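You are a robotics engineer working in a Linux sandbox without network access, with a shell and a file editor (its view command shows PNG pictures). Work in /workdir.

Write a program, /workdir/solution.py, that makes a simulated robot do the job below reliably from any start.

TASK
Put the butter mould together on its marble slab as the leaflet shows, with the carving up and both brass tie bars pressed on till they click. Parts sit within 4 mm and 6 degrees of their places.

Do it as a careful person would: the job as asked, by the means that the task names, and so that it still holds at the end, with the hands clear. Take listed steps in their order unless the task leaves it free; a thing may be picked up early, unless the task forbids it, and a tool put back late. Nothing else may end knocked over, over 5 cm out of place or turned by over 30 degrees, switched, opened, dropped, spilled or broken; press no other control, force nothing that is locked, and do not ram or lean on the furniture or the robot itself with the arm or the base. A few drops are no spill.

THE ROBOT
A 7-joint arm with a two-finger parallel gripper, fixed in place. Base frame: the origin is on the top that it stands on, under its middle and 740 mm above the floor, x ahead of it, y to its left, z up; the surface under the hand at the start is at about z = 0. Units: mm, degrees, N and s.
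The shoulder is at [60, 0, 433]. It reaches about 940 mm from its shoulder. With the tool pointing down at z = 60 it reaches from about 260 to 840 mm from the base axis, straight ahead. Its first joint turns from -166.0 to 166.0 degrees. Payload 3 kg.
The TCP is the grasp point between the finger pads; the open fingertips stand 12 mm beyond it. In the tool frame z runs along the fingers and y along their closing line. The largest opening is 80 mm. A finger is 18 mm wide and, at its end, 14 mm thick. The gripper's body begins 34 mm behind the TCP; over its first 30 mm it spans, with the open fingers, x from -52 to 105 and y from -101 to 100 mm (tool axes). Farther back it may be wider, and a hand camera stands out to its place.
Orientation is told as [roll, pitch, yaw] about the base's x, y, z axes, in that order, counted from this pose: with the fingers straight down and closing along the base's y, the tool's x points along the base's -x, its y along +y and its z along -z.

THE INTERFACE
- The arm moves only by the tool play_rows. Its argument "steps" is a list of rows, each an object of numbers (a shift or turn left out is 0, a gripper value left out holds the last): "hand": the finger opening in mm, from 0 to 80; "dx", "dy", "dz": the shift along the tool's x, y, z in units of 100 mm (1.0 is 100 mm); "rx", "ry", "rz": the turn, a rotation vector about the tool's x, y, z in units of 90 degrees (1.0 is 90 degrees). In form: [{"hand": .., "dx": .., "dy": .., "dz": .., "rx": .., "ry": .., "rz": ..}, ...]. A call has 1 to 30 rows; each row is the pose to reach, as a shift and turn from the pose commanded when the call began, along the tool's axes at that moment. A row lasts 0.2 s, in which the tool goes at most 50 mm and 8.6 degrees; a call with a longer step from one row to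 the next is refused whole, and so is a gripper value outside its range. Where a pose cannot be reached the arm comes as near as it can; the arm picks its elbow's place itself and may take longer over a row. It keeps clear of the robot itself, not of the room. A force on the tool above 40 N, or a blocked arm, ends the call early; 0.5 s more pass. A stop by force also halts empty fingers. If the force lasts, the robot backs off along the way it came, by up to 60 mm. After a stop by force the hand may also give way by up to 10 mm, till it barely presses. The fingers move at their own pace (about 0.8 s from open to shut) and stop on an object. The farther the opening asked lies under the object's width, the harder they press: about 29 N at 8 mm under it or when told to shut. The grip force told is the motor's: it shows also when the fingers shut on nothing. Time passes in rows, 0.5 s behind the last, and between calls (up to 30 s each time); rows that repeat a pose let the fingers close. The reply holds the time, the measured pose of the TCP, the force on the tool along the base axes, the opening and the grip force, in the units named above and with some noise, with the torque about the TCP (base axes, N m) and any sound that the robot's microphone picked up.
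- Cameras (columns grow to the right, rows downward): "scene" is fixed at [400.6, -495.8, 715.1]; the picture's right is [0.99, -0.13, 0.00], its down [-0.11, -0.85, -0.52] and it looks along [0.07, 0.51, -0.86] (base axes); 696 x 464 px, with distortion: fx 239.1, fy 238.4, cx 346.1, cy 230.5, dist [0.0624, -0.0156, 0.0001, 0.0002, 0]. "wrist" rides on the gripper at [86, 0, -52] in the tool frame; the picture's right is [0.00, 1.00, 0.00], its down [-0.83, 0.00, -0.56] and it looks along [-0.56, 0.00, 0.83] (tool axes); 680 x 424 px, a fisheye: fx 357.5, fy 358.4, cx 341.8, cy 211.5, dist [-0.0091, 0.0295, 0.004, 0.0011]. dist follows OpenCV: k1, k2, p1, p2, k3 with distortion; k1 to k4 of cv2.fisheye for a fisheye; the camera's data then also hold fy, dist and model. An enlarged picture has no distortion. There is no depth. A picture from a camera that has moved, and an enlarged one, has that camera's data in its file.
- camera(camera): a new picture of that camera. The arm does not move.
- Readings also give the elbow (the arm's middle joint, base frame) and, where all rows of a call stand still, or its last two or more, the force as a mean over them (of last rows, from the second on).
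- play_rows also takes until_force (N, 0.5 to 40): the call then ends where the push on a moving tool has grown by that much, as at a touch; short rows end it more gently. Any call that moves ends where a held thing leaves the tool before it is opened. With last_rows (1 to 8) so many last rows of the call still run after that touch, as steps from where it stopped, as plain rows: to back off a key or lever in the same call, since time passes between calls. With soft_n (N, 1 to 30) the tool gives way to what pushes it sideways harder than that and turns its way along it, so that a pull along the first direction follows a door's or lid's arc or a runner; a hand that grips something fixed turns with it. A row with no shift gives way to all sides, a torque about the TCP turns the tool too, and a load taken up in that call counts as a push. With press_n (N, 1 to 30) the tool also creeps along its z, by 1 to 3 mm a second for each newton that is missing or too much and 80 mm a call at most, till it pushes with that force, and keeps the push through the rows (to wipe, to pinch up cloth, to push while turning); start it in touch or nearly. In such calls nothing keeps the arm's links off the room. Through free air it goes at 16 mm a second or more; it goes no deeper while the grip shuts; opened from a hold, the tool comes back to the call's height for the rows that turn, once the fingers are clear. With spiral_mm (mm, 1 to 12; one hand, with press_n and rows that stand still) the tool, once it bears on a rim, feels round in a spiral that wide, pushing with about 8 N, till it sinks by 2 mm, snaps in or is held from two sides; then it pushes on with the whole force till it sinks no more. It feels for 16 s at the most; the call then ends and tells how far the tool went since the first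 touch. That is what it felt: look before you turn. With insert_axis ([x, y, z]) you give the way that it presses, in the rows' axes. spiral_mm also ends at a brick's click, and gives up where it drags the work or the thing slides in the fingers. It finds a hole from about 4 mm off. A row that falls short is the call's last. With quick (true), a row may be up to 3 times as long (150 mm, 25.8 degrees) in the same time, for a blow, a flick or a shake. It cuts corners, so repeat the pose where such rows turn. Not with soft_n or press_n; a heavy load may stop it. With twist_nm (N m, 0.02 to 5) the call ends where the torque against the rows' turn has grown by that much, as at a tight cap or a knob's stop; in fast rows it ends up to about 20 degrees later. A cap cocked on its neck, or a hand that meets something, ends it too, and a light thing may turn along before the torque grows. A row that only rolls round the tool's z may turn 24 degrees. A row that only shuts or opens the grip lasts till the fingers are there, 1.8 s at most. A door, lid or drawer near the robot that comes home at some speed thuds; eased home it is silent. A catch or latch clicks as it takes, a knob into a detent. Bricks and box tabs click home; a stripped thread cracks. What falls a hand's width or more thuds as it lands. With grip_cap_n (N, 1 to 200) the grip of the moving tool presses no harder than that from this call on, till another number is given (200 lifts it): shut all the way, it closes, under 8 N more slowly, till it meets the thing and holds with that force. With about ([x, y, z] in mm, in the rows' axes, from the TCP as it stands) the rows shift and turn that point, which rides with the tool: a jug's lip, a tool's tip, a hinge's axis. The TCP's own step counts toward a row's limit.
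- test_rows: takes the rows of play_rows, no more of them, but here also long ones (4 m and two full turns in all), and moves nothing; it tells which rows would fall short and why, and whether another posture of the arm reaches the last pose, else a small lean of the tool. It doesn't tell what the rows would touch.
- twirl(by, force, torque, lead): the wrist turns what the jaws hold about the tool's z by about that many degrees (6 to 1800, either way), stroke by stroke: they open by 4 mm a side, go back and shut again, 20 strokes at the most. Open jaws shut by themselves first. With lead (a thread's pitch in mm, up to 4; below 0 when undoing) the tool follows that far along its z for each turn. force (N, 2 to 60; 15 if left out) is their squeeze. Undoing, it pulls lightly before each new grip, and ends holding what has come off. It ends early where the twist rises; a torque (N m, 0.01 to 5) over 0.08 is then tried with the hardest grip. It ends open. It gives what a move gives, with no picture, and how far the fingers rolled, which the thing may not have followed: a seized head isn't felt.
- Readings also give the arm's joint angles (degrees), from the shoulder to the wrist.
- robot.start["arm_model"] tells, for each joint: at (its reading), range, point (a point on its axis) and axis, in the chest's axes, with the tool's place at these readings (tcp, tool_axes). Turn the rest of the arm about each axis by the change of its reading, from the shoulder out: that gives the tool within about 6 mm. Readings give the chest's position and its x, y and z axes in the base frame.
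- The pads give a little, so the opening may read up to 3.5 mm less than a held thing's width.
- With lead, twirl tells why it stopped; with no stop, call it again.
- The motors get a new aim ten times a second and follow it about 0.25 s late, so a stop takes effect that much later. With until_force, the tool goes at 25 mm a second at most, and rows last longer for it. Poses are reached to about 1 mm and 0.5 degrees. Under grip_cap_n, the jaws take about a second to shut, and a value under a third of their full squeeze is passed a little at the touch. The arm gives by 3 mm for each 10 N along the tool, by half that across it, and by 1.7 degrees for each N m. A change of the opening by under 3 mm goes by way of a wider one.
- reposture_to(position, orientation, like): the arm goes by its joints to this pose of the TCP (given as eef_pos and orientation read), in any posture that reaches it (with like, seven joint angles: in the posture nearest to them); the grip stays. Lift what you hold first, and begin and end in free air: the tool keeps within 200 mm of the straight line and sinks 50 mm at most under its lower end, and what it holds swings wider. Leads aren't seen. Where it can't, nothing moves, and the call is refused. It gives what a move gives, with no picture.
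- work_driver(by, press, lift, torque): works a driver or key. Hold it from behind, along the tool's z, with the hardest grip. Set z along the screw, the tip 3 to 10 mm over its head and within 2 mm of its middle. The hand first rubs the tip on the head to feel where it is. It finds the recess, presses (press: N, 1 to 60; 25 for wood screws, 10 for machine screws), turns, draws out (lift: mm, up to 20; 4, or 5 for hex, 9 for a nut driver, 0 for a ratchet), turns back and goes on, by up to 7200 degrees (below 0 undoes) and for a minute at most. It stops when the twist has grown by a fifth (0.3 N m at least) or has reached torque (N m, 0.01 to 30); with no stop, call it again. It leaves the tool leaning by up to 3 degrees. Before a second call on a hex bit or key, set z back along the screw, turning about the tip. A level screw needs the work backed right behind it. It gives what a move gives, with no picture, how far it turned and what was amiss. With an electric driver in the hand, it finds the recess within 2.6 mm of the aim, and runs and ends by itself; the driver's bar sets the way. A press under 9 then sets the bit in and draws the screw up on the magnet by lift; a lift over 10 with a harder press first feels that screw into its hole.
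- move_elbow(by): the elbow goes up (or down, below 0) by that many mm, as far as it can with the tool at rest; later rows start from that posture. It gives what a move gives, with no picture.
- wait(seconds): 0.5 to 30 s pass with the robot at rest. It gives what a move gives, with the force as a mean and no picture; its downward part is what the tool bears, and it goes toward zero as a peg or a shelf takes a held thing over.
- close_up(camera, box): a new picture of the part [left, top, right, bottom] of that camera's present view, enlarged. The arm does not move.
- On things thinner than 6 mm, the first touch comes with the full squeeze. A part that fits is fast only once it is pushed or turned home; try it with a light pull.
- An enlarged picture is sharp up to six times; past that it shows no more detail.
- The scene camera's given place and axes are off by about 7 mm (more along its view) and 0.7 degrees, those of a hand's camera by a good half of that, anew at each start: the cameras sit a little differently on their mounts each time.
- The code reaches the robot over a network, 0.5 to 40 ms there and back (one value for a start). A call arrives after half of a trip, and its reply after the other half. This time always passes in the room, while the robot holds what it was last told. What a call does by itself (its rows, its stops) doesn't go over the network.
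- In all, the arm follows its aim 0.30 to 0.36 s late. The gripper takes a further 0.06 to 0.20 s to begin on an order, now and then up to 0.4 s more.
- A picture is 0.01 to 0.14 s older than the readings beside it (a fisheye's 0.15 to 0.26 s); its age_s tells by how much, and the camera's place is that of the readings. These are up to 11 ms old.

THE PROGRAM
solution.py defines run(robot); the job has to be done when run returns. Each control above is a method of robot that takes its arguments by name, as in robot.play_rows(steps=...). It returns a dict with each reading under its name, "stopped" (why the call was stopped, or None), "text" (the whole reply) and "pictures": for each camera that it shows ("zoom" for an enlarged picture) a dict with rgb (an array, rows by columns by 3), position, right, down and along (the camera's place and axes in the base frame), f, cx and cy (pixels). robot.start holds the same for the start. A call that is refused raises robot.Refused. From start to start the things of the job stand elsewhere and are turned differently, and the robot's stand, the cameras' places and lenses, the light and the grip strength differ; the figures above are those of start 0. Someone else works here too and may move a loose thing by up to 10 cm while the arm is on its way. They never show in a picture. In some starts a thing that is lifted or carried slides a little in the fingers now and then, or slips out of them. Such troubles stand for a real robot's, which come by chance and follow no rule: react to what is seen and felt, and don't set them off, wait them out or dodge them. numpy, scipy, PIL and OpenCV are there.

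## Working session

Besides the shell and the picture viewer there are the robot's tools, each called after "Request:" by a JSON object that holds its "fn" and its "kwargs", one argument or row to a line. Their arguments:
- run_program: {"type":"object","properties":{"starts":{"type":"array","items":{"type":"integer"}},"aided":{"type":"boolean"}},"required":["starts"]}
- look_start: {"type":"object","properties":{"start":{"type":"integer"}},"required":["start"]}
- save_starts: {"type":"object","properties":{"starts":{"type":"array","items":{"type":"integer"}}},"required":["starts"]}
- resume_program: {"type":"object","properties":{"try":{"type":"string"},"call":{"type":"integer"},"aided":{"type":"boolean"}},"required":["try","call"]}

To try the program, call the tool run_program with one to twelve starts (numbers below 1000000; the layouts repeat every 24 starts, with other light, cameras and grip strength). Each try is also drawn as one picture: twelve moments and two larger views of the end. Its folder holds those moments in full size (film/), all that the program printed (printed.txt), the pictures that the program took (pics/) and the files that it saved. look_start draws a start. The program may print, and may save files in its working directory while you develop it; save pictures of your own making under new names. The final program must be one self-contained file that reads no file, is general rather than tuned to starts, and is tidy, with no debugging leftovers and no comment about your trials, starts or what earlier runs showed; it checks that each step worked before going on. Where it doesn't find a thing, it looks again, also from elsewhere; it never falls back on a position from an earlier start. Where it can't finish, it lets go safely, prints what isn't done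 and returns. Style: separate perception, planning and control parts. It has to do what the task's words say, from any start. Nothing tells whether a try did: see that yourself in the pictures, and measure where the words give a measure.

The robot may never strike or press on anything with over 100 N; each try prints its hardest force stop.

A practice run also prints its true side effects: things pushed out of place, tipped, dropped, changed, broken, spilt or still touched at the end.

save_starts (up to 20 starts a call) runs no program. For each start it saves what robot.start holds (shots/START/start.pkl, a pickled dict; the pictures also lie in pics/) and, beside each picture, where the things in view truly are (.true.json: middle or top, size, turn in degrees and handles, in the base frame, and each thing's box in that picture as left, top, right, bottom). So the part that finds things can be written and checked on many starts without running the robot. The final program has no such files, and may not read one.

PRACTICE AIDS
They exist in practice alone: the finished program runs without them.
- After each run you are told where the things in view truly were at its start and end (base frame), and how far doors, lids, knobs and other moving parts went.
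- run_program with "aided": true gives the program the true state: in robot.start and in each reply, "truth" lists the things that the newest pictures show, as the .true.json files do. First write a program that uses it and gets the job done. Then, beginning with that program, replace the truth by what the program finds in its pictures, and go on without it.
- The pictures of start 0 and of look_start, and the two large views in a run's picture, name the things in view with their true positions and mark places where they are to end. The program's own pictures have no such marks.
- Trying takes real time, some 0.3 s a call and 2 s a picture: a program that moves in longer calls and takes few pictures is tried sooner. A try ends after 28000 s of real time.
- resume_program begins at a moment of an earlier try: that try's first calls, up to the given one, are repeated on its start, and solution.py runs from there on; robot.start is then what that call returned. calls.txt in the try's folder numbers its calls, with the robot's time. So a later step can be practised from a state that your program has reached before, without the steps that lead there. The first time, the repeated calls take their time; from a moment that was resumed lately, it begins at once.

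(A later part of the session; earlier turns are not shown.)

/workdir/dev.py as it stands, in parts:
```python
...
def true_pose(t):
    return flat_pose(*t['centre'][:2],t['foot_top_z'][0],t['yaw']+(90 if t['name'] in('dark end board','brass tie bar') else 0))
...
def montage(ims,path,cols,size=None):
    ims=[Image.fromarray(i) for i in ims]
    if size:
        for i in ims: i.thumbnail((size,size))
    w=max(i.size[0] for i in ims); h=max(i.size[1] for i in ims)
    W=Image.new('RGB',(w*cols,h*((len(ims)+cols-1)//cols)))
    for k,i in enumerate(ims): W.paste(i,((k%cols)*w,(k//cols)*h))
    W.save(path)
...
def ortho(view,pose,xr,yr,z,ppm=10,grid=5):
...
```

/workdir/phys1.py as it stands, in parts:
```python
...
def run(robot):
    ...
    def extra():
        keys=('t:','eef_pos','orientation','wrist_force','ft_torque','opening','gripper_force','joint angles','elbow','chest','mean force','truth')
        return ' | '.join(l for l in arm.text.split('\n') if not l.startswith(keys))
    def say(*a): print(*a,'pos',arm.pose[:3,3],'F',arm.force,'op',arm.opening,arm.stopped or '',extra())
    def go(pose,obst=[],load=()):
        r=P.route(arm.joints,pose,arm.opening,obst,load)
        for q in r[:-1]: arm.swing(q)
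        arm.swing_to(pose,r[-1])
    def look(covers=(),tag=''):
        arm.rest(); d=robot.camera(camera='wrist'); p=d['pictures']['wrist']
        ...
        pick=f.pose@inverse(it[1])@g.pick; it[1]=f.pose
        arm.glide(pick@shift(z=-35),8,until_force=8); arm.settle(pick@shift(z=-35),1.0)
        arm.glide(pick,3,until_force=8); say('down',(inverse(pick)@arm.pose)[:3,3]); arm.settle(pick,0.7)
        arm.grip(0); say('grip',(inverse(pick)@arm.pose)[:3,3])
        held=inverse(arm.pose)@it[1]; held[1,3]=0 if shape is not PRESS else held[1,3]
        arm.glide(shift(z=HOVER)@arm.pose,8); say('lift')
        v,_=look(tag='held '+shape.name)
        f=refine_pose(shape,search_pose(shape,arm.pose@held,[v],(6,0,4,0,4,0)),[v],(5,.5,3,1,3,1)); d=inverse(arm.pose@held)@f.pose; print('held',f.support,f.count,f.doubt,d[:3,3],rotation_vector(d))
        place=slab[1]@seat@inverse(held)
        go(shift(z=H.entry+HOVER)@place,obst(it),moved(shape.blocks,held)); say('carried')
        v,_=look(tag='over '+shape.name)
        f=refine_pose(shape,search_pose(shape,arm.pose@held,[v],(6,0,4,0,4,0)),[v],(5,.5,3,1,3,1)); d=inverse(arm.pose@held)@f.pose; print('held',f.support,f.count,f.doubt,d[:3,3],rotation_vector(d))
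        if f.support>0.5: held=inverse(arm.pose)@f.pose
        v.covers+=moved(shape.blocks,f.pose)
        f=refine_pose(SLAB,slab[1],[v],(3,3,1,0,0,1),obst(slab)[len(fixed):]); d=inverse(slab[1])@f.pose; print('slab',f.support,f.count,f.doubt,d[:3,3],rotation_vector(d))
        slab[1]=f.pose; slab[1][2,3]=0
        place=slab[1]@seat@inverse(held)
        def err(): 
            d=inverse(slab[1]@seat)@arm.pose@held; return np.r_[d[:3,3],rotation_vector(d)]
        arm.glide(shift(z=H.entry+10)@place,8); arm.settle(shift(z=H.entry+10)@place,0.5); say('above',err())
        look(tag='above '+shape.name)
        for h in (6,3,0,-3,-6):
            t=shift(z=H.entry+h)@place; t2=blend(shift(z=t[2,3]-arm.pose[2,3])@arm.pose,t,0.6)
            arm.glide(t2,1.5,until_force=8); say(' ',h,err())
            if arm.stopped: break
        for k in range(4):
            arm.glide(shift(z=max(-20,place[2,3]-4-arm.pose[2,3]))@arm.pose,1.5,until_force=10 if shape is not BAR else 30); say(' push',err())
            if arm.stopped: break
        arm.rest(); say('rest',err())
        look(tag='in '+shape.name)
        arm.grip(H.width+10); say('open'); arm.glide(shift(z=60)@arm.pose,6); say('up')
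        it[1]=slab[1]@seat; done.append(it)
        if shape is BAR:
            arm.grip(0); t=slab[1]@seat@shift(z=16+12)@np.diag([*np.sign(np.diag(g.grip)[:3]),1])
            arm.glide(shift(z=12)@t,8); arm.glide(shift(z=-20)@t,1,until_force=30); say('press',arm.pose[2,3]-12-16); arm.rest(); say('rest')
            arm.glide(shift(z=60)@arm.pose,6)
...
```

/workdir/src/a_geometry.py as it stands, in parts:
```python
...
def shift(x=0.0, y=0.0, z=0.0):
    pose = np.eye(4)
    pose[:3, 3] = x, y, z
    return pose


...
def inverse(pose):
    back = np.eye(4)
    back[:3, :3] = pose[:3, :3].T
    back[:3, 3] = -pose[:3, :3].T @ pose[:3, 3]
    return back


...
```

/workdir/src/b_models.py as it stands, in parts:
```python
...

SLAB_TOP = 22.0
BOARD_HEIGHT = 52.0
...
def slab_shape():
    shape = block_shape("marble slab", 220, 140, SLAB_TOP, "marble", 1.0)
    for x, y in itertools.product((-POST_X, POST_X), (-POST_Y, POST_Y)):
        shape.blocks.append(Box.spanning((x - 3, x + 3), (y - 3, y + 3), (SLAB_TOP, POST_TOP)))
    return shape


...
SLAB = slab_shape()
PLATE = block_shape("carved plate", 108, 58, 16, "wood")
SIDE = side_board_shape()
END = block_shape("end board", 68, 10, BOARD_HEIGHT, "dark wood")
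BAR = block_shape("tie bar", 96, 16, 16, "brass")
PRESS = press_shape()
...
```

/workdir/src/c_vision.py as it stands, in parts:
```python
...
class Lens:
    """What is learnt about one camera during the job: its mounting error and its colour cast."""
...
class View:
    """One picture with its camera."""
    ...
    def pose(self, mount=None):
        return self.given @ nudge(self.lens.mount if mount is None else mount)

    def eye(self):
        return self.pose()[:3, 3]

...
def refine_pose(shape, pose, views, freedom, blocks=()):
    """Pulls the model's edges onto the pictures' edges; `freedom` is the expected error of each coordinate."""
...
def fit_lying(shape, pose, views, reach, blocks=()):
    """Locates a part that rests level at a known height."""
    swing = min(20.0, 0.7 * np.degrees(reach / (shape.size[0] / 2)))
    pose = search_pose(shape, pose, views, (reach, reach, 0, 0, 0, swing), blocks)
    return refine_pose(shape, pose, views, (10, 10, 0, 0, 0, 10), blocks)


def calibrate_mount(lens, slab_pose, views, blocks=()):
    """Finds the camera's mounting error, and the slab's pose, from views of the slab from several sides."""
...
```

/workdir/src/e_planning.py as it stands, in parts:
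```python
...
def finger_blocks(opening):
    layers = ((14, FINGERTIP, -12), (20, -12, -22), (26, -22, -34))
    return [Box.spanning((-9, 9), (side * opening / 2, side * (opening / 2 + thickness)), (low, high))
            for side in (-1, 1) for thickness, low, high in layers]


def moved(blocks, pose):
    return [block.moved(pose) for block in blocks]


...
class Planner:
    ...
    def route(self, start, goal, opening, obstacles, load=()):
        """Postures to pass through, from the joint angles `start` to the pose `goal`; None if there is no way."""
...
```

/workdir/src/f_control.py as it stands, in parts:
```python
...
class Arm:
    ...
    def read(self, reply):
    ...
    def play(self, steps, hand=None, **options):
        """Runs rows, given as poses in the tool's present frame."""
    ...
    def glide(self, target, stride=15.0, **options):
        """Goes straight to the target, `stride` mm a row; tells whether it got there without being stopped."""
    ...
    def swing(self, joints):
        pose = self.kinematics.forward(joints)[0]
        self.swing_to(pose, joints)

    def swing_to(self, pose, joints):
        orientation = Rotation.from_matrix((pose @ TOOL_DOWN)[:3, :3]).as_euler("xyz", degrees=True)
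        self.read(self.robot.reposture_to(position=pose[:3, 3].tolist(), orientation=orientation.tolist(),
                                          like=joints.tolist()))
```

```bash
cd /workdir && sed -e 's/joints allow a turn about the tool.s z of: \[[^]]*\]//' -e 's/the force on the tool changed by as much as was asked; the commanded pose now lies on the row.s line, as far along as the tool got/UF/g' runs/012_start9/printed.txt | cut -c1-230 | head -130
```

```text
['marble slab', 'carved plate', 'side board', 'end board', 'side board', 'end board', 'butter press', 'tie bar', 'tie bar'] 3
cal [-0.9 -2.3 -3.4 -0.4  0.2  0.1] 0.8377937108162428 [-0.2  1.3] -0.6152295820754148
===== carved plate
grip [ 0.  0. 15.] [  0.   0. 180.]
fit 0.767590768271525 131 0.18487943247483363 [-0.4  1.2] -0.6903769109411826
down [-0.7  0.7 -0. ] pos [334.2 -90.1  15. ] F [-0.6  0.4  0. ] op 76.2  
grip [ 0.3 -0.4  0.2] pos [333.3 -91.2  14.8] F [ 0.1 -0.1  0.1] op 57.8  
lift pos [333.1 -91.3  84.8] F [ 0.4 -0.2  0.2] op 57.8  
held 0.8004848551989098 98 0.7035923102938187 [-2.5  0.6 -4.7] [ 0.   0.2 -0.2]
carried pos [407.  116.2 113.8] F [ 0.1 -0.1 -0.4] op 57.8  
held 0.8123915078199498 97 0.7056656589876054 [-3.3  0.6 -4.8] [-0.1  0.  -0.2]
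slab 0.9697340063658959 51 2.999993123191103 [-0.  -0.1 -0.1] [-0.  0. -0.]
above [ 0.2  0.3 16.8  0.  -0.1  0.2] pos [403.8 114.   58.4] F [-0.7 -0.4 -0.3] op 57.8  
  6 [ 0.  -0.7 13.2  0.   0.  -0.3] pos [403.2 114.8  54.8] F [ 0.   0.9 -0.6] op 57.8  
  3 [-0.2  0.4  9.7  0.   0.  -0.3] pos [404.1 114.2  51.3] F [-0.1  0.  -1.4] op 57.8  
  0 [-0.3 -0.2  7.1  0.   0.   0.2] pos [403.8 114.7  48.7] F [-0.2 -0.3  0.1] op 57.8  
  -3 [-0.5 -0.2  4.4  0.   0.   0.2] pos [403.9 114.8  46. ] F [-0.3  0.6 -0.9] op 57.8  
  -6 [-0.1 -0.1  1.1  0.  -0.1 -0.3] pos [403.7 114.5  42.7] F [0.3 0.  0. ] op 57.8  
 push [-1.3  1.  -1.4  0.1  0.  -0.2] pos [405.3 114.5  40.2] F [3.5 0.2 6.5] op 57.8  
 push [-1.4  1.1 -2.9  0.1  0.2 -0.1] pos [405.4 114.5  38.7] F [ 1.8  1.4 -0.8] op 57.8 stopped in row 2: UF  | stopped in row 2: UF
rest [-1.5  1.  -2.8 -0.3  0.1 -0.1] pos [405.5 114.5  38.8] F [ 5.1  1.5 -0.5] op 57.8  
open pos [405.5 114.5  38.8] F [0.1 0.1 0.1] op 67.7  
up pos [403.8 114.1  98.4] F [0.6 0.  0.5] op 67.7  
[([406.0, 115.0, 32.0], -136.0, 0, [24.0, 40.0])] [406.7 116.4  22. ]
===== side board
grip [-12.   0.  38.] [0. 0. 0.]
fit 0.8204609205144346 163 0.25303068584971977 [-0.2  1.2] -0.12322180349954692
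down [ 0.5 -0.2 -0.4] pos [767.7 327.5  38.4] F [ 0.1 -0.3 -0.1] op 33.8  
grip [ 0.6 -0.1 -0.7] pos [767.7 327.6  38.7] F [-0.1  0.1  0.4] op 18.0  
lift pos [767.9 327.3 107.3] F [ 0.3 -0.4 -1.1] op 18.0  
held 0.7583241549973698 91 0.7645747900836865 [ 0.3  0.2 -1.1] [-0.5 -0.2 -0.2]
carried pos [389.2 153.1 193.7] F [ 0.2 -0.6 -1.1] op 18.0  
held 0.6989105773650385 93 0.6957541318234098 [ 0.9 -0.3 -1.3] [ 0.5 -0.1 -0.1]
slab 0.9834969642432885 97 0.6460961196528614 [ 1.2  0.5 -0. ] [-0.  -0.   0.1]
above [-0.8 -0.3 72.8  0.1  0.1 -0.1] pos [389.9 152.9 134.9] F [ 0.6  0.1 -1.6] op 18.0  
  6 [-0.   0.3 68.9 -0.3 -0.2  0.3] pos [390.  152.  130.9] F [-0.5  0.  -0.7] op 18.0  
  3 [-0.2  0.2 66.3 -0.3 -0.2  0.3] pos [390.1 152.2 128.3] F [ 0.   0.2 -1.4] op 18.0  
  0 [-0.1  0.1 62.7  0.2  0.3 -0.2] pos [389.6 152.1 124.8] F [-0.2 -0.7 -1.3] op 18.0  
  -3 [-0.   0.2 60.3  0.2 -0.2 -0.2] pos [389.8 152.2 122.3] F [ 1.   0.  -0.1] op 18.0  
  -6 [-0.6  0.4 57.  -0.2 -0.   0. ] pos [390.4 152.2 119. ] F [ 1.2  1.9 -0.6] op 18.0  
 push [-0.5  0.2 37.7 -0.1  0.1  0.1] pos [390.1 152.3  99.8] F [3.2 2.1 0.7] op 18.0  
 push [-0.4  0.1 17.8 -0.1 -0.   0.1] pos [390.  152.4  79.8] F [3.4 3.1 1.2] op 18.0  
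 push [-0.6  0.1  1.1 -0.1 -0.1  0. ] pos [390.2 152.5  63.1] F [ 1.8  0.4 -1. ] op 18.0 stopped in row 14: UF  | stopped in row 14: UF
rest [-0.6  0.1  1.1 -0.1 -0.   0. ] pos [390.2 152.5  63.1] F [ 2.4  1.6 -0.1] op 18.0  
open pos [389.3 152.   62.8] F [ 0.5  0.3 -0.2] op 27.9  
up pos [389.  152.1 122. ] F [ 0.4  0.  -0.1] op 27.9  
[([379.0, 143.0, 50.0], -136.0, 0, [24.0, 76.0]), ([551.0, 287.0, 26.0], -153.0, 0, [0.0, 52.0])] [379.3 143.5  22. ]
===== side board
grip [12.  0. 38.] [  0.   0. 180.]
fit 0.8066124676349689 161 0.29896334838573135 [-1.1  0.9] -0.24160527519282482
down [0.3 0.3 0.3] pos [538.8 282.7  37.7] F [-0.2  0.8  0.6] op 33.9  
grip [0.4 0.3 0.3] pos [538.8 282.6  37.7] F [ 0.  -0.1  0.3] op 18.0  
lift pos [538.7 282.5 107.5] F [-0.7  0.  -1. ] op 18.0  
held 0.41688535201240445 96 0.8155201691359024 [-3.7 -0.2  0.1] [ 1.   0.6 -0.1]
carried pos [442.2  94.9 193.1] F [-0.4  0.3 -1.3] op 18.0  
held 0.681136939795455 94 0.7246339390602553 [ 1.   0.2 -1.4] [-0.5 -0.1  0.1]
slab 0.9524739629955907 31 1.290721132160276 [-0.5 -0.1 -0.4] [ 0.  -0.  -0.1]
above [ 0.  -0.2 73.2 -0.1 -0.2 -0.1] pos [441.9  94.5 134.3] F [-0.2  0.4 -1.6] op 18.0  
  6 [ 1.3  0.1 68.8 -0.1 -0.3 -0.1] pos [442.6  95.6 129.9] F [-0.5 -0.5 -1. ] op 18.0  
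  3 [-0.1  0.3 66.1 -0.   0.2 -0.1] pos [441.7  94.9 127.1] F [ 0.8  0.2 -1.2] op 18.0  
  0 [ 0.   0.  63.2 -0.   0.2 -0.1] pos [442.   94.8 124.2] F [ 0.   0.2 -1.3] op 18.0  
  -3 [-0.1 -0.1 59.7  0.3 -0.2  0.3] pos [441.9  94.3 120.8] F [-0.1 -0.4 -1.1] op 18.0  
  -6 [ 0.2 -0.6 58.2  0.2 -0.1  0.3] pos [442.5  94.3 119.3] F [1.3 0.9 2.4] op 18.0  
 push [ 0.6 -0.4 37.8  0.2 -0.3  0.2] pos [442.5  94.6  98.9] F [2.6 3.4 0.3] op 18.0  
 push [ 0.8  0.1 17.4  0.2 -0.3  0.2] pos [442.3  95.1  78.5] F [2.5 2.7 1. ] op 18.0  
 push [ 0.9 -0.2  0.8  0.1 -0.2  0.2] pos [442.6  95.1  61.9] F [ 3.1  2.  -1.2] op 18.0 stopped in row 14: UF  | stopped in row 14: UF
rest [ 0.8 -0.2  0.8  0.1 -0.2  0.2] pos [442.6  95.   61.9] F [ 2.7  2.7 -0.2] op 18.0  
open pos [441.9  94.3  61.8] F [ 0.2  0.5 -0. ] op 28.2  
up pos [442.   94.5 121.4] F [-0.4  0.3  0.5] op 28.2  
[([379.0, 143.0, 50.0], -136.0, 0, [24.0, 76.0]), ([433.0, 87.0, 50.0], 44.0, 0, [24.0, 76.0])] [433.2  87.2  22. ]
===== end board
grip [ 0.  0. 40.] [0. 0. 0.]
fit 0.5736428936869725 82 0.53021408064143 [-1.3  1.7] -1.0836673158505334
down [ 0.6  0.6 -0.1] pos [647.4 186.5  46.1] F [-0.6  0.3  0. ] op 25.5  
grip [-0.4  0.3  0.1] pos [648.2 185.8  45.9] F [ 0.1 -0.  -0. ] op 9.4  
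lift pos [647.8 185.8 115.5] F [-0.8  0.3 -0.7] op 9.4  
held 0.602736390762462 56 1.5040462629227462 [-6.9  0.   0.2] [-1.2  0.5  0.7]
carried pos [362.9  73.6 183.5] F [ 0.2 -0.3  0.5] op 9.4  
held 0.7929268317608434 56 1.3533045150867795 [-0.9  0.3 -0.7] [-0.5  0.3 -0.5]
slab 0.706728949446751 229 0.26692582185048375 [-1.1  0.2  0.5] [0. 0. 0.]
above [ 0.1  0.2 62.1  0.1 -0.2 -0. ] pos [364.1  74.  124.7] F [ 0.3 -0.3 -0.2] op 9.4  
  6 [-0.4  0.  58.2  0.1  0.3 -0. ] pos [363.9  74.  120.8] F [-0.2 -0.4 -0.2] op 9.4  
  3 [-0.4 -0.2 55.8  0.1  0.3 -0. ] pos [363.7  73.8 118.4] F [-0.6 -0.7 -0.2] op 9.4  
  0 [ 1.2  0.  52.5  0.1 -0.3 -0. ] pos [364.7  73.1 115.1] F [-0.7  0.   3.2] op 9.4  
  -3 [ 1.1  0.1 52.5  0.1 -0.4 -0.2] pos [364.7  73.3 115.1] F [0.4 1.  0.2] op 9.4 stopped in row 3: UF  | stopped in row 3: UF
 push [ 1.1  0.  52.7  0.1 -0.   0.3] pos [364.8  73.  115.3] F [-1.  -0.6  0.5] op 9.4 stopped in row 4: UF  | stopped in row 4: UF
rest [ 1.2  0.1 52.6  0.1 -0.2  0.3] pos [364.8  73.1 115.2] F [ 0.1 -0.2  0.7] op 9.4  
open pos [364.5  73.2 115.1] F [-0.2  0.   0. ] op 20.3  
up pos [364.2  73.4 174.9] F [ 0.5 -0.5  0.5] op 20.3  
[([364.0, 73.0, 84.0], -136.0, 37, [42.0, 125.0]), ([631.0, 144.0, 32.0], -114.0, 0, [6.0, 58.0])] [363.8  75.   22. ]
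===== end board
grip [ 0.  0. 40.] [0. 0. 0.]
fit 0.5673812680614467 82 0.5267120856982205 [-0.3  1.7] -0.5362568539768802
down [0.5 0.  0.4] pos [629.3 146.   45.6] F [0.7 0.2 0. ] op 26.4  
grip [0.5 0.1 0.5] pos [629.3 146.1  45.5] F [ 0.1 -0.1 -0. ] op 9.6  
lift pos [629.3 146.  116.3] F [ 0.5 -0.8  0.5] op 9.6  
held 0.5855969394664482 58 1.4400153302827297 [-5.1  0.1  0.6] [-0.8 -3.4  0.4]
carried pos [450.9 157.4 183.7] F [-0.2  0.  -0.4] op 9.6  
held 0.7299257895375638 58 1.4138392600127774 [-0.2  0.3  0. ] [-0.4 -2.3 -0.6]
slab 0.6834260048133904 229 0.36151116627567625 [ 0.1 -0.5 -0.5] [0.  0.  0.1]
above [-0.   0.6 62.3 -0.2 -0.2 -0.2] pos [451.4 157.2 123.7] F [-0.2  0.   0.4] op 9.6  
  6 [-0.  -0.  57.9  0.3 -0.3 -0.1] pos [450.7 156.6 119.3] F [-0.8 -0.3  0.7] op 9.6  
  3 [ 0.6 -0.5 54.6 -0.1  0.1  0.3] pos [451.2 155.8 116. ] F [-0.6 -0.1 -0.3] op 9.6  
  0 [ 0.5 -0.6 53.4 -0.2  0.   0.2] pos [451.  155.9 114.8] F [-1.4 -0.8  3.1] op 9.6  
  -3 [ 0.3  0.3 48.1  0.3 -0.1 -0.2] pos [451.2 156.5 109.5] F [0.4 0.7 0.2] op 9.6  
  -6 [-0.   0.1 45.6  0.3 -0.1 -0.3] pos [450.9 156.6 107. ] F [-0.8  0.4 -0.7] op 9.6  
 push [-0.5  0.1 25.5  0.3  0.  -0.3] pos [450.6 156.9  86.9] F [-1.4  1.2 -0.5] op 9.6  
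 push [-0.9  0.1  6.4  0.2 -0.1 -0.2] pos [450.3 157.3  67.8] F [-2.2  2.3  1.7] op 9.6  
 push [-0.9  0.1  3.2  0.3 -0.3 -0.3] pos [450.2 157.3  64.6] F [-0.4  0.1  1.7] op 9.6 stopped in row 6: UF  | stopped in row 6: UF
rest [-1.1  0.   3.3  0.3 -0.1 -0.2] pos [450.1 157.3  64.7] F [-1.8  1.7  1. ] op 9.6  
open pos [451.  156.6  64.7] F [-0.1  0.4 -0. ] op 19.3  
up pos [450.3 156.3 124.3] F [ 0.5  0.3 -0.3] op 19.3  
[([366.0, 72.0, 83.0], -136.0, 38, [41.0, 125.0]), ([451.0, 157.0, 50.0], -136.0, 0, [24.0, 76.0])] [450.5 157.8  22. ]
===== tie bar
grip [-24.    0.   16.6] [-15.7   0.  179.3]
fit 0.879664394667197 70 0.40747012079317657 [-0.7  1. ] 0.12665009840759467
down [ 0.6  0.8 -0.6] pos [ 243.7 -167.7   17.3] F [ 0.5  0.7 -0.5] op 35.5  
grip [-0.2 -0.1  0.4] pos [ 244.8 -167.7   16.1] F [0.1 0.4 0.7] op 15.7  
lift pos [ 244.2 -167.1   85.9] F [-0.3  0.9 -2. ] op 15.7  
held 0.8912087771772933 54 0.7458457949467302 [ 0.1 -0.7 -0.8] [ 0.7 -0.5 -0.4]
Traceback (most recent call last):
  File "solution.py", line 837, in run
    go(shift(z=H.entry+HOVER)@place,obst(it),moved(shape.blocks,held)); say('carried')
    ~~^^^^^^^^^^^^^^^^^^^^^^^^^^^^^^^^^^^^^^^^^^^^^^^^^^^^^^^^^^^^^^^^
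  File "solution.py", line 785, in go
    arm.swing_to(pose,r[-1])
```

View /workdir/runs/012_start9/film.png

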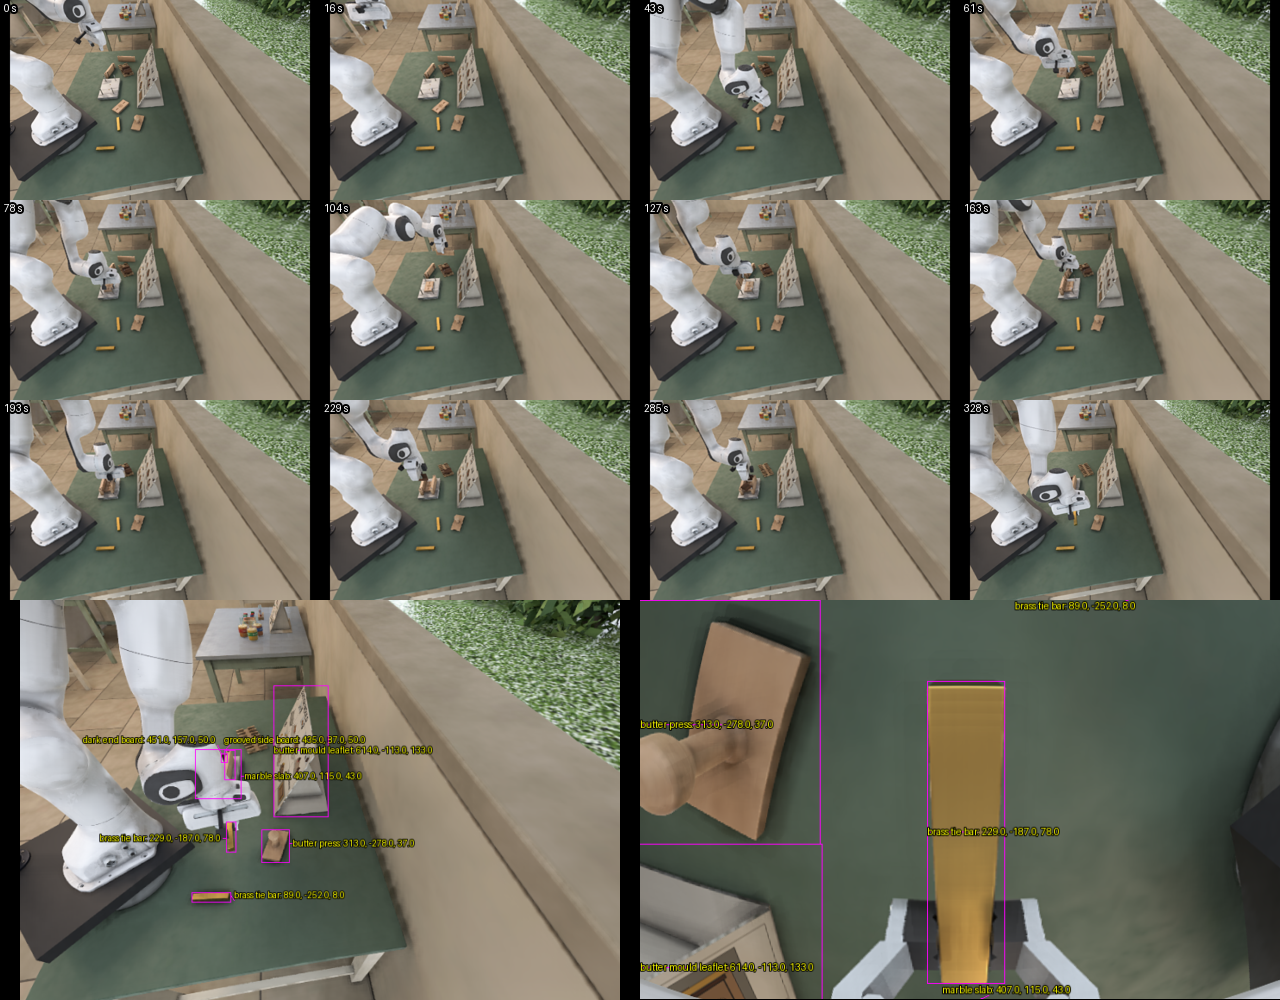

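```bash
cd /workdir && cat > dev_looks.py <<'EOF'
from dev import *
L=pickle.load(open(sys.argv[1]+'/looks.pkl','rb'))
if len(sys.argv)==2:
    print([(i,l['tag']) for i,l in enumerate(L)])
else:
    ims=[]
    for i in sys.argv[2:]:
        l=L[int(i)]; im=l['pic']['rgb'].copy(); cv2.putText(im,i+' '+l['tag'],(5,15),0,0.5,(255,255,0)); ims.append(im)
    montage(ims,'v/looks.png',2 if len(ims)<=6 else 3,680 if len(ims)<=6 else 520)
EOF
python3 dev_looks.py runs/012_start9; python3 dev_looks.py runs/012_start9 5 9 12 15 27 28
```

```text
[(0, 'survey'), (1, 'survey'), (2, 'survey'), (3, 'cal'), (4, 'cal'), (5, 'cal'), (6, 'cal'), (7, 'hover carved plate'), (8, 'held carved plate'), (9, 'over carved plate'), (10, 'above carved plate'), (11, 'in carved plate'), (12, 'after carved plate'), (13, 'hover side board'), (14, 'held side board'), (15, 'over side board'), (16, 'above side board'), (17, 'in side board'), (18, 'after side board'), (19, 'hover side board'), (20, 'held side board'), (21, 'over side board'), (22, 'above side board'), (23, 'in side board'), (24, 'after side board'), (25, 'hover end board'), (26, 'held end board'), (27, 'over end board'), (28, 'above end board'), (29, 'in end board'), (30, 'after end board'), (31, 'hover end board'), (32, 'held end board'), (33, 'over end board'), (34, 'above end board'), (35, 'in end board'), (36, 'after end board'), (37, 'hover tie bar'), (38, 'held tie bar')]
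```

View /workdir/v/looks.png

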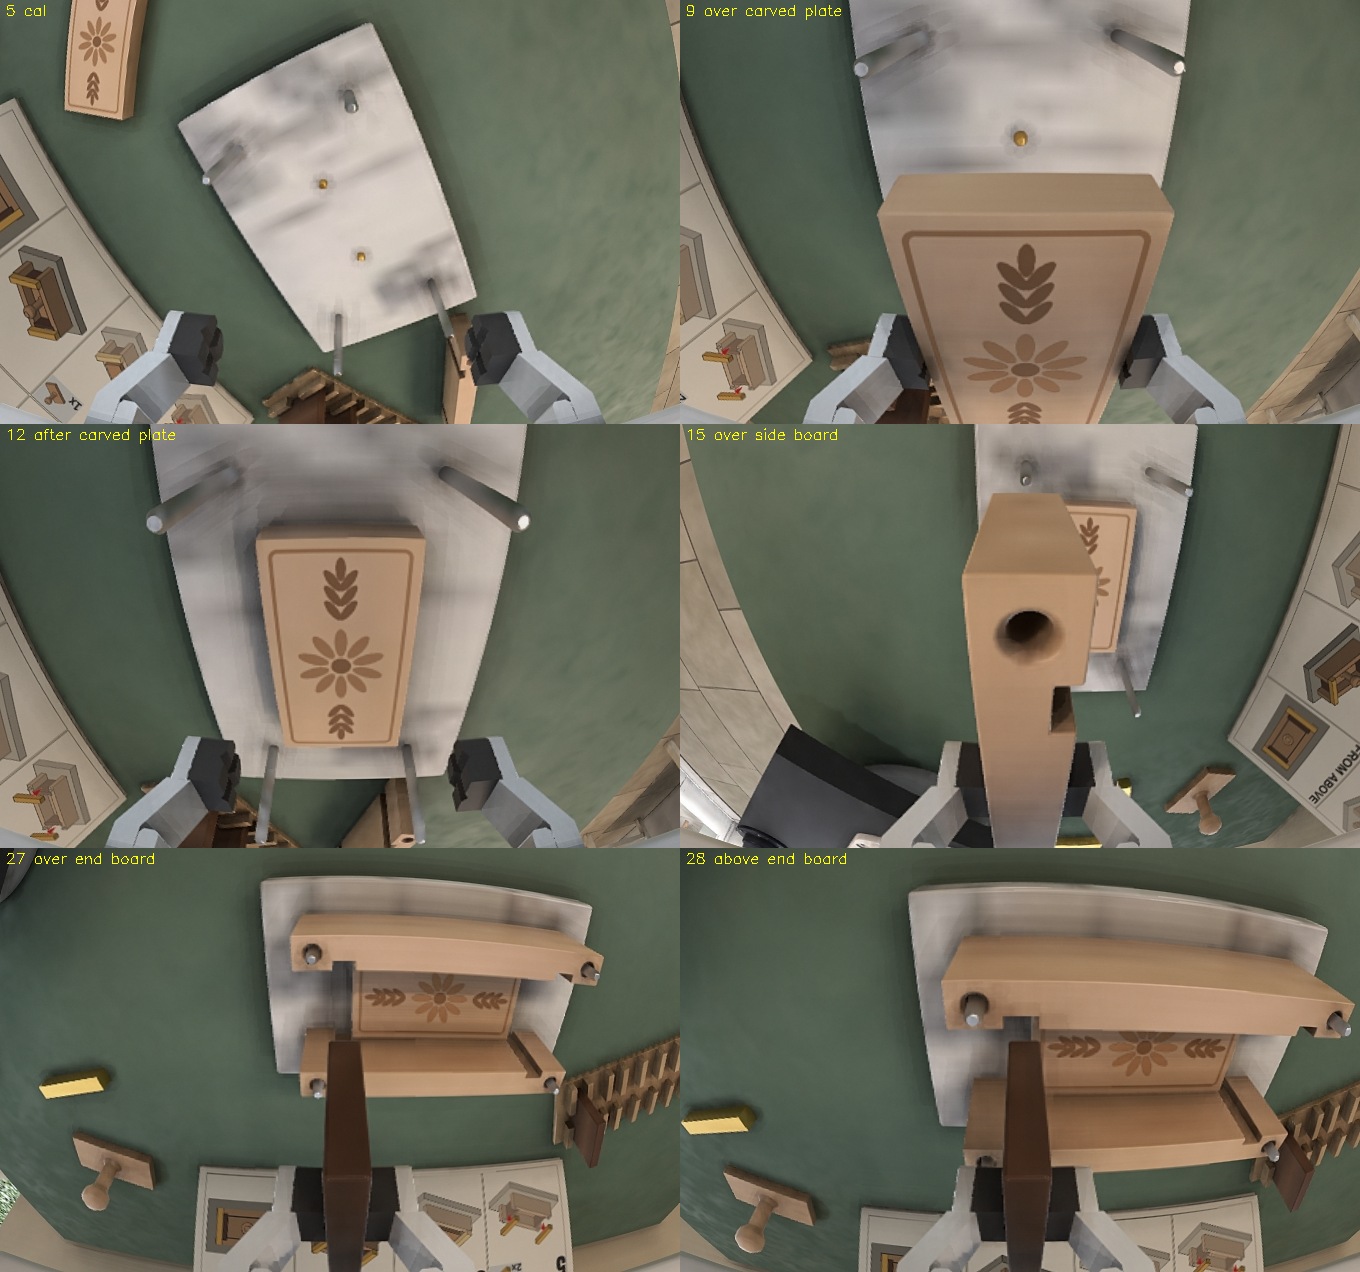

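```bash
cd /workdir && cat > dev_dims2.py <<'EOF'
from dev import *
L=pickle.load(open('runs/012_start9/looks.pkl','rb'))
lens=Lens(); lens.table_tint=L[-1]['tint']
def V(i): return View(L[i]['pic'],lens,moved(finger_blocks(L[i]['opening']),L[i]['tool']))
def tp(i,name): return [true_pose(t) for t in L[i]['truth'] if name in t['name']]
for top,rnd in ((22,1),(24,0.5),(24,1.2),(24,2)):
    SLAB_TOP=top; SLAB=slab_shape(); SLAB.rounding=rnd; lens.mount=np.zeros(6)
    f=calibrate_mount(lens,tp(3,'slab')[0],[V(i) for i in (3,4,5,6)])
    print(top,rnd,lens.mount,round(f.support,3))
    for i in (3,4,5,6,12,27,28):
        r=refine_pose(SLAB,f.pose,[V(i)],(5,5,5,0,0,1),moved(PLATE.blocks,f.pose@shift(z=24))+moved(SIDE.blocks,f.pose@shift(0,39,24))+moved(SIDE.blocks,f.pose@shift(0,-39,24)) if i>20 else ()); d=inverse(f.pose)@r.pose; print('   slab',i,d[:3,3],round(r.support,2),round(r.doubt,2),end=';')
    print()
    for i,n,sh in ((7,'carved',PLATE),(12,'carved',PLATE),(13,'side',SIDE),(19,'side',SIDE),(37,'bar',BAR)):
        T=min(tp(i,n),key=lambda T:np.linalg.norm(T[:3,3]-L[i]['tool'][:3,3]))
        r=fit_lying(sh,T,[V(i)],4); r=refine_pose(sh,r.pose,[V(i)],(5,5,5,0,0,1)); d=inverse(T)@r.pose; print('   ',n,i,d[:3,3],round(r.support,2),round(r.doubt,2),end=';')
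    print()
SLAB_TOP=24; SLAB=slab_shape(); SLAB.rounding=1.2; lens.mount=np.zeros(6)
f=calibrate_mount(lens,tp(3,'slab')[0],[V(i) for i in (3,4,5,6)])
a=ortho(V(28),f.pose,(-125,-40),(-85,0),24,ppm=8); 
b=ortho(V(28),f.pose,(-95,-45),(-55,55),76,ppm=8); 
c=ortho(V(12),f.pose,(-65,65),(-40,40),40,ppm=6)
montage([a,b,c],'v/o.png',3)
EOF
python3 dev_dims2.py
```

```text
22 1 [-0.88 -2.33 -3.43 -0.41  0.19  0.11] 0.838
   slab 3 [ 0.1   0.44 -0.3 ] 0.72 0.37;   slab 4 [ 0.27 -0.25  0.03] 0.98 0.44;   slab 5 [ 0.07 -0.05  0.24] 0.98 0.2;   slab 6 [-0.42 -0.09 -0.58] 0.79 0.37;   slab 12 [-0.6  -0.   -0.03] 0.98 0.42;   slab 27 [-0.36  0.49  0.55] 0.71 0.28;   slab 28 [-0.45  0.3   0.35] 0.81 0.22;
    carved 7 [-0.11 -1.23 -1.21] 0.96 0.29;    carved 12 [-0.79 -1.   -1.47] 0.9 0.28;    side 13 [-0.87  0.54 -0.78] 0.86 0.42;    side 19 [ 0.13 -1.32 -0.83] 0.84 0.43;    bar 37 [-0.34 -1.21 -1.82] 0.98 0.83;
24 0.5 [-0.88 -2.33 -3.43 -0.41  0.19  0.11] 0.838
   slab 3 [ 0.12  0.52 -0.77] 0.72 0.37;   slab 4 [ 0.27 -0.25 -0.41] 0.98 0.44;   slab 5 [ 0.05 -0.05 -0.11] 0.98 0.2;   slab 6 [-0.44 -0.2  -1.09] 0.79 0.37;   slab 12 [-0.84 -0.   -0.41] 0.99 0.42;   slab 27 [-0.38  0.56  0.19] 0.71 0.28;   slab 28 [-0.48  0.4   0.03] 0.83 0.22;
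    carved 7 [-0.11 -1.23 -1.21] 0.96 0.29;    carved 12 [-0.79 -1.   -1.47] 0.9 0.28;    side 13 [-0.87  0.54 -0.78] 0.86 0.42;    side 19 [ 0.13 -1.32 -0.83] 0.84 0.43;    bar 37 [-0.34 -1.21 -1.82] 0.98 0.83;
24 1.2 [-0.88 -2.33 -3.43 -0.41  0.19  0.11] 0.838
   slab 3 [ 0.1   0.41 -0.11] 0.72 0.37;   slab 4 [ 0.28 -0.25  0.2 ] 0.98 0.44;   slab 5 [ 0.08 -0.06  0.39] 0.98 0.2;   slab 6 [-0.41 -0.05 -0.38] 0.79 0.37;   slab 12 [-0.52 -0.    0.12] 0.98 0.42;   slab 27 [-0.35  0.46  0.69] 0.71 0.28;   slab 28 [-0.43  0.26  0.47] 0.81 0.22;
    carved 7 [-0.11 -1.23 -1.21] 0.96 0.29;    carved 12 [-0.79 -1.   -1.47] 0.9 0.28;    side 13 [-0.87  0.54 -0.78] 0.86 0.42;    side 19 [ 0.13 -1.32 -0.83] 0.84 0.43;    bar 37 [-0.34 -1.21 -1.82] 0.98 0.83;
24 2 [-0.88 -2.33 -3.43 -0.41  0.19  0.11] 0.838
   slab 3 [0.08 0.28 0.65] 0.72 0.37;   slab 4 [ 0.28 -0.25  0.91] 0.98 0.44;   slab 5 [ 0.11 -0.06  0.95] 0.98 0.2;   slab 6 [-0.38  0.12  0.42] 0.79 0.37;   slab 12 [-0.14 -0.    0.72] 0.98 0.42;   slab 27 [-0.32  0.35  1.26] 0.7 0.28;   slab 28 [-0.38  0.11  0.97] 0.78 0.22;
    carved 7 [-0.11 -1.23 -1.21] 0.96 0.29;    carved 12 [-0.79 -1.   -1.47] 0.9 0.28;    side 13 [-0.87  0.54 -0.78] 0.86 0.42;    side 19 [ 0.13 -1.32 -0.83] 0.84 0.43;    bar 37 [-0.34 -1.21 -1.82] 0.98 0.83;
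```

View /workdir/v/o.png

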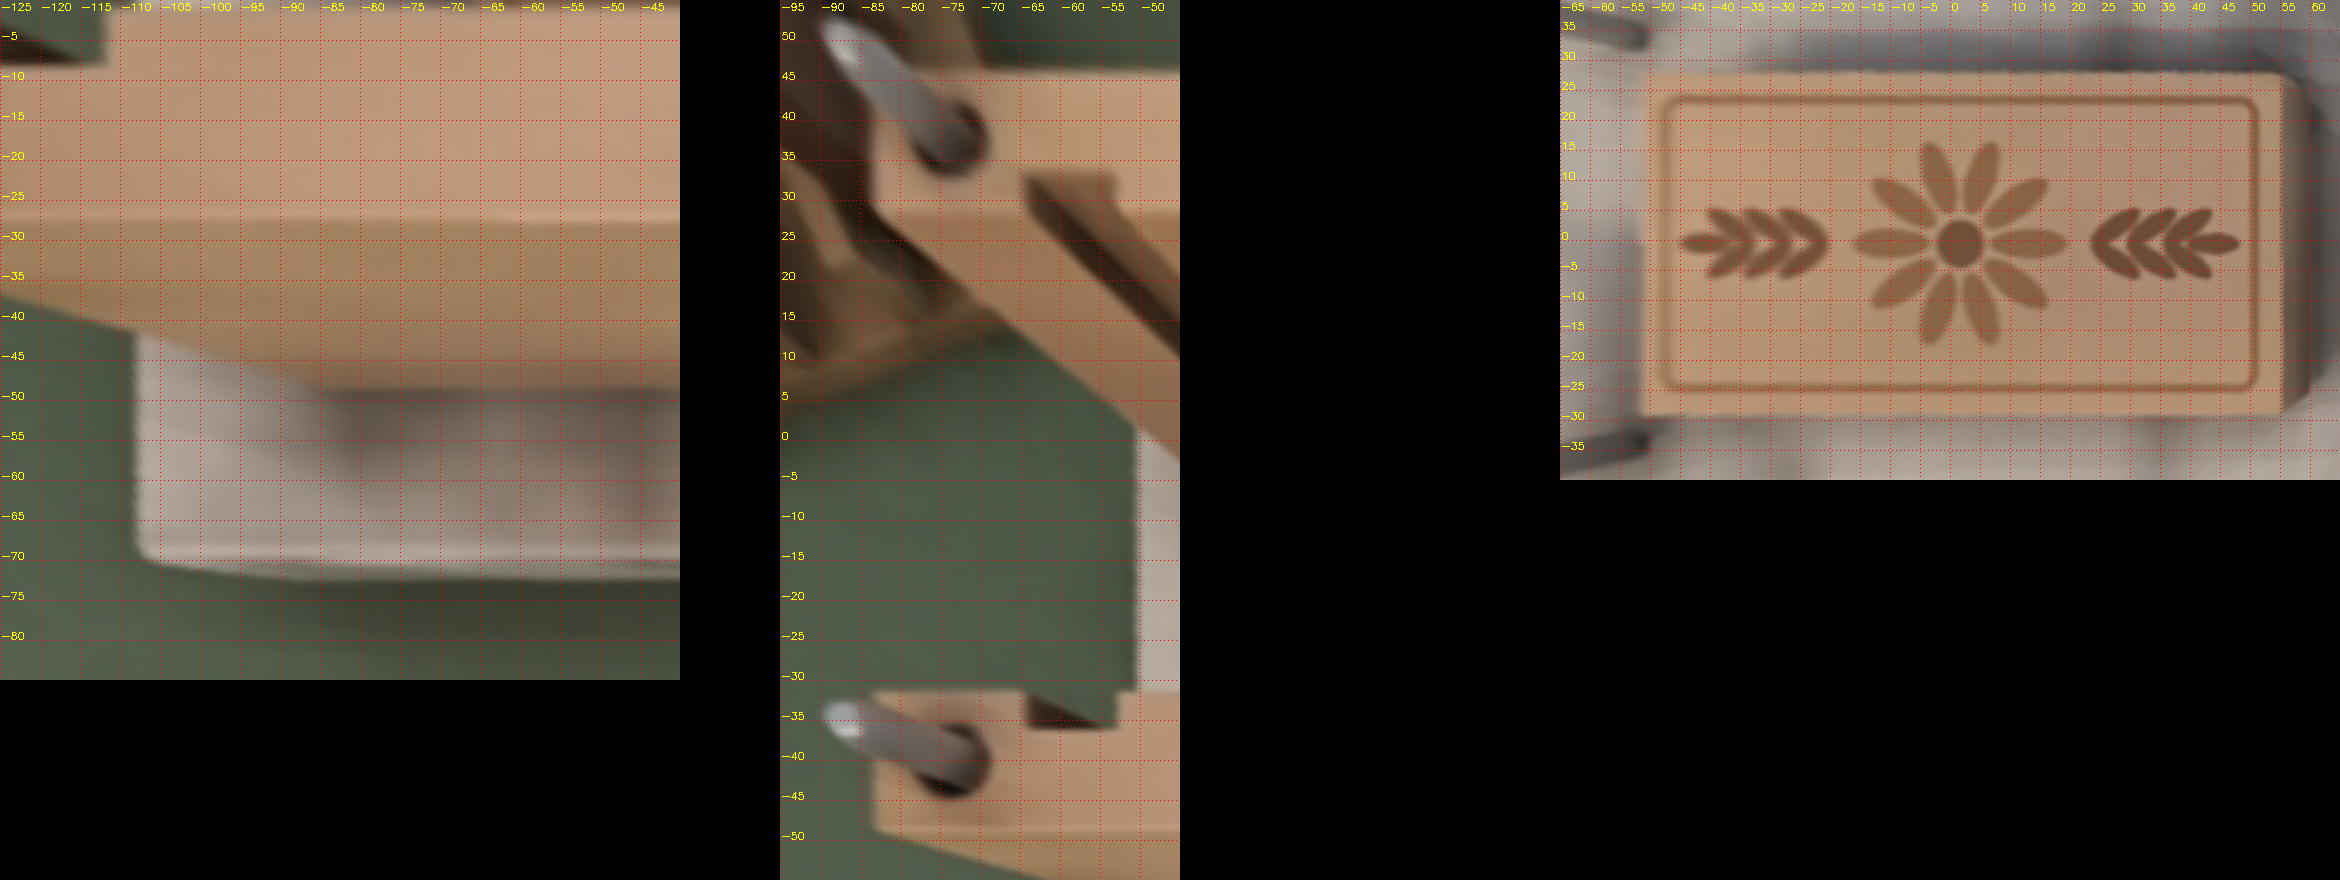

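```bash
cd /workdir && sed -i 's/^SLAB_TOP = 22.0/SLAB_TOP = 24.0/; s/"marble", 1.0)/"marble", 1.5)/' src/b_models.py && python3 - <<'EOF'
s=open('/workdir/phys1.py').read()
s=s.replace("0,22,","0,24,").replace("39,22,","39,24,").replace("0,74,","0,76,").replace("0,38,","0,40,")
s=s.replace("""        r=P.route(arm.joints,pose,arm.opening,obst,load)
        for q in r[:-1]: arm.swing(q)
        arm.swing_to(pose,r[-1])
""","""        for k in range(3):
            try:
                r=P.route(arm.joints,pose,arm.opening,obst,load)
                for q in r[:-1]: arm.swing(q)
                arm.swing_to(pose,r[-1]); return
            except robot.Refused as e:
                print('refused',e,arm.joints,r); arm.glide(shift(z=60)@arm.pose)
""")
s=s.replace("return ' | '.join(l for l in arm.text.split('\\n') if not l.startswith(keys))","return ' | '.join(l[:150] for l in arm.text.split('\\n') if not l.startswith(keys+('joints allow','stopped in row')))")
s=s.replace("arm.stopped or ''","(arm.stopped or '')[:30]")
s=s.replace("if f.support>0.5: held","if f.support>0.5 and shape is not PLATE: held")
s=s.replace("""        place=slab[1]@seat@inverse(held)
        def err""","""        place=slab[1]@(shift(1.5,0.5) if shape is END else np.eye(4))@seat@inverse(held)
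        def err""")
s=s.replace("""            if arm.stopped: break
        for k in range(4):""","""            if arm.stopped: break
        if arm.stopped and shape in (END,PRESS):
            arm.play([np.eye(4)]*3,press_n=6,spiral_mm=3); say('spiral',err()); print(arm.text)
        for k in range(4):""")
s=s.replace("shape in (END,PRESS)","shape.name in (END.name,PRESS.name)")
open('/workdir/phys1.py','w').write(s)
EOF
cat src/a_geometry.py src/b_models.py src/c_vision.py src/e_planning.py src/f_control.py phys1.py > solution.py
```

```text
(no output)
```

Request:
{"fn": "run_program", "kwargs": {
  "starts": [9],
  "aided": true
}}

```text
start 9: the program ran to its end; ended at 497 s after 349 calls; force stops 1, the hardest at 47 N; side effects: none; picture: runs/013_start9/film.png
truly, at the start (base frame, mm): marble slab middle [407.0, 115.0, 43.0], turned -136.0 degrees; carved plate middle [334.0, -92.0, 8.0], turned -175.0 degrees; grooved side board middle [775.0, 316.0, 26.0], turned -56.0 degrees; dark end board middle [649.0, 184.0, 32.0], turned -114.0 degrees; grooved side board middle [551.0, 287.0, 26.0], turned -153.0 degrees; dark end board middle [630.0, 144.0, 32.0], turned -114.0 degrees; butter press middle [313.0, -278.0, 37.0], turned -154.0 degrees; brass tie bar middle [231.0, -188.0, 8.0], turned 143.0 degrees; brass tie bar middle [89.0, -252.0, 8.0], turned 39.0 degrees; board stand middle [660.0, 209.0, 9.0], turned -114.0 degrees; butter mould leaflet middle [614.0, -113.0, 133.0], turned -136.0 degrees
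truly, at the end (base frame, mm): marble slab middle [407.0, 115.0, 43.0], turned -136.0 degrees; carved plate middle [407.0, 115.0, 32.0], turned -137.0 degrees; grooved side board middle [380.0, 143.0, 50.0], turned -137.0 degrees; dark end board middle [365.0, 73.0, 50.0], turned -136.0 degrees; grooved side board middle [434.0, 86.0, 50.0], turned 44.0 degrees; dark end board middle [450.0, 156.0, 50.0], turned -136.0 degrees; butter press middle [408.0, 115.0, 77.0], turned -137.0 degrees; brass tie bar middle [230.0, -187.0, 8.0], turned 143.0 degrees; brass tie bar middle [462.0, 167.0, 84.0], turned -136.0 degrees; butter mould leaflet middle [614.0, -113.0, 133.0], turned -136.0 degrees; board stand middle [661.0, 211.0, 9.0], turned -115.0 degrees
] op 0.0  stops so far: 1, the hardest at 47 N
[([230.0, -187.0, 8.0], 143.0, 0, [0.0, 16.0]), ([462.0, 167.0, 84.0], -136.0, 0, [76.0, 92.0])] [461.3 166.8  76. ]
===== butter press
grip [ 0.  0. 61.] [  0.   0. 135.]
fit 0.6897852614166459 135 0.20633730137892559 [-0.6  1.1] -0.011114178764131566
down [-0.8  1.4 -0.8] pos [ 313.6 -275.9   61.8] F [-0.6 -0.1 -0.5] op 52.4  stops so far: 1, the hardest at 47 N
grip [-0.1  0.1  0.4] pos [ 312.5 -276.8   60.6] F [0.  0.1 0.4] op 30.5  stops so far: 1, the hardest at 47 N
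lift pos [ 312.1 -277.1  130.6] F [-0.6 -0.3 -0.6] op 30.5  stops so far: 1, the hardest at 47 N
held 0.8007273867483441 137 0.5974284707560331 [-0.3 -1.   2.6] [0.4 0.4 0.1]
carried pos [406.9 115.7 222.6] F [-0.3  0.7 -0.9] op 30.5  stops so far: 1, the hardest at 47 N
held 0.8166075049947075 138 0.570466766328895 [-0.7 -1.   2.7] [0.2 0.4 0. ]
slab 0.9738444439289008 94 0.46072244697999176 [-0.8 -0.9  0.1] [-0.   0.  -0.1]
above [ 0.3  0.1 61.9  0.1 -0.1  0.2] pos [407.2 115.5 159.8] F [-0.3 -0.2 -1. ] op 30.5  stops so far: 1, the hardest at 47 N
  6 [ 0.4  0.1 58.5  0.2  0.   0.2] pos [407.  115.4 156.4] F [ 0.6 -0.1 -0.1] op 30.5  stops so far: 1, the hardest at 47 N
  3 [ 0.3  0.2 54.8  0.1 -0.1 -0.3] pos [407.2 115.4 152.7] F [-0.3 -0.2 -0.9] op 30.5  stops so far: 1, the hardest at 47 N
  0 [-0.6 -0.2 52.  -0.3  0.   0.1] pos [407.8 116.  149.9] F [ 0.3  0.  -0.8] op 30.5  stops so far: 1, the hardest at 47 N
  -3 [-0.4 -0.3 48.4 -0.3  0.   0.1] pos [407.6 116.  146.3] F [ 0.   0.3 -0.2] op 30.5  stops so far: 1, the hardest at 47 N
  -6 [ 0.6  0.1 47.1  0.2 -0.1  0.1] pos [406.9 115.4 145. ] F [ 0.2  0.1 -0.9] op 30.5  stops so far: 1, the hardest at 47 N
 push [ 0.4  0.3 26.5  0.2 -0.1  0.1] pos [407.1 115.4 124.4] F [-0.7  0.5 -1.3] op 30.5  stops so far: 1, the hardest at 47 N
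 push [ 0.1  0.2  6.7  0.2 -0.1  0.1] pos [407.3 115.6 104.6] F [-0.3  0.1  0. ] op 30.5  stops so far: 1, the hardest at 47 N
 push [-0.2  0.6  2.8  0.2  0.4  0.1] pos [407.5 115.3 100.7] F [-0.3 -0.5  1.1] op 30.5 stopped in row 8: the force on stops so far: 1, the hardest at 47 N
rest [-0.1  0.6  3.   0.2  0.   0.1] pos [407.7 115.4 100.9] F [0.1 0.3 0.7] op 30.5  stops so far: 1, the hardest at 47 N
open pos [407.6 115.3 100.9] F [ 0.1 -0.1  0. ] op 40.4  stops so far: 1, the hardest at 47 N
up pos [407.  115.7 160.4] F [-0.2 -0.1 -0.4] op 40.4  stops so far: 1, the hardest at 47 N
[([408.0, 115.0, 77.0], -137.0, 0, [40.0, 114.0])] [406.7 116.6  40. ]
```

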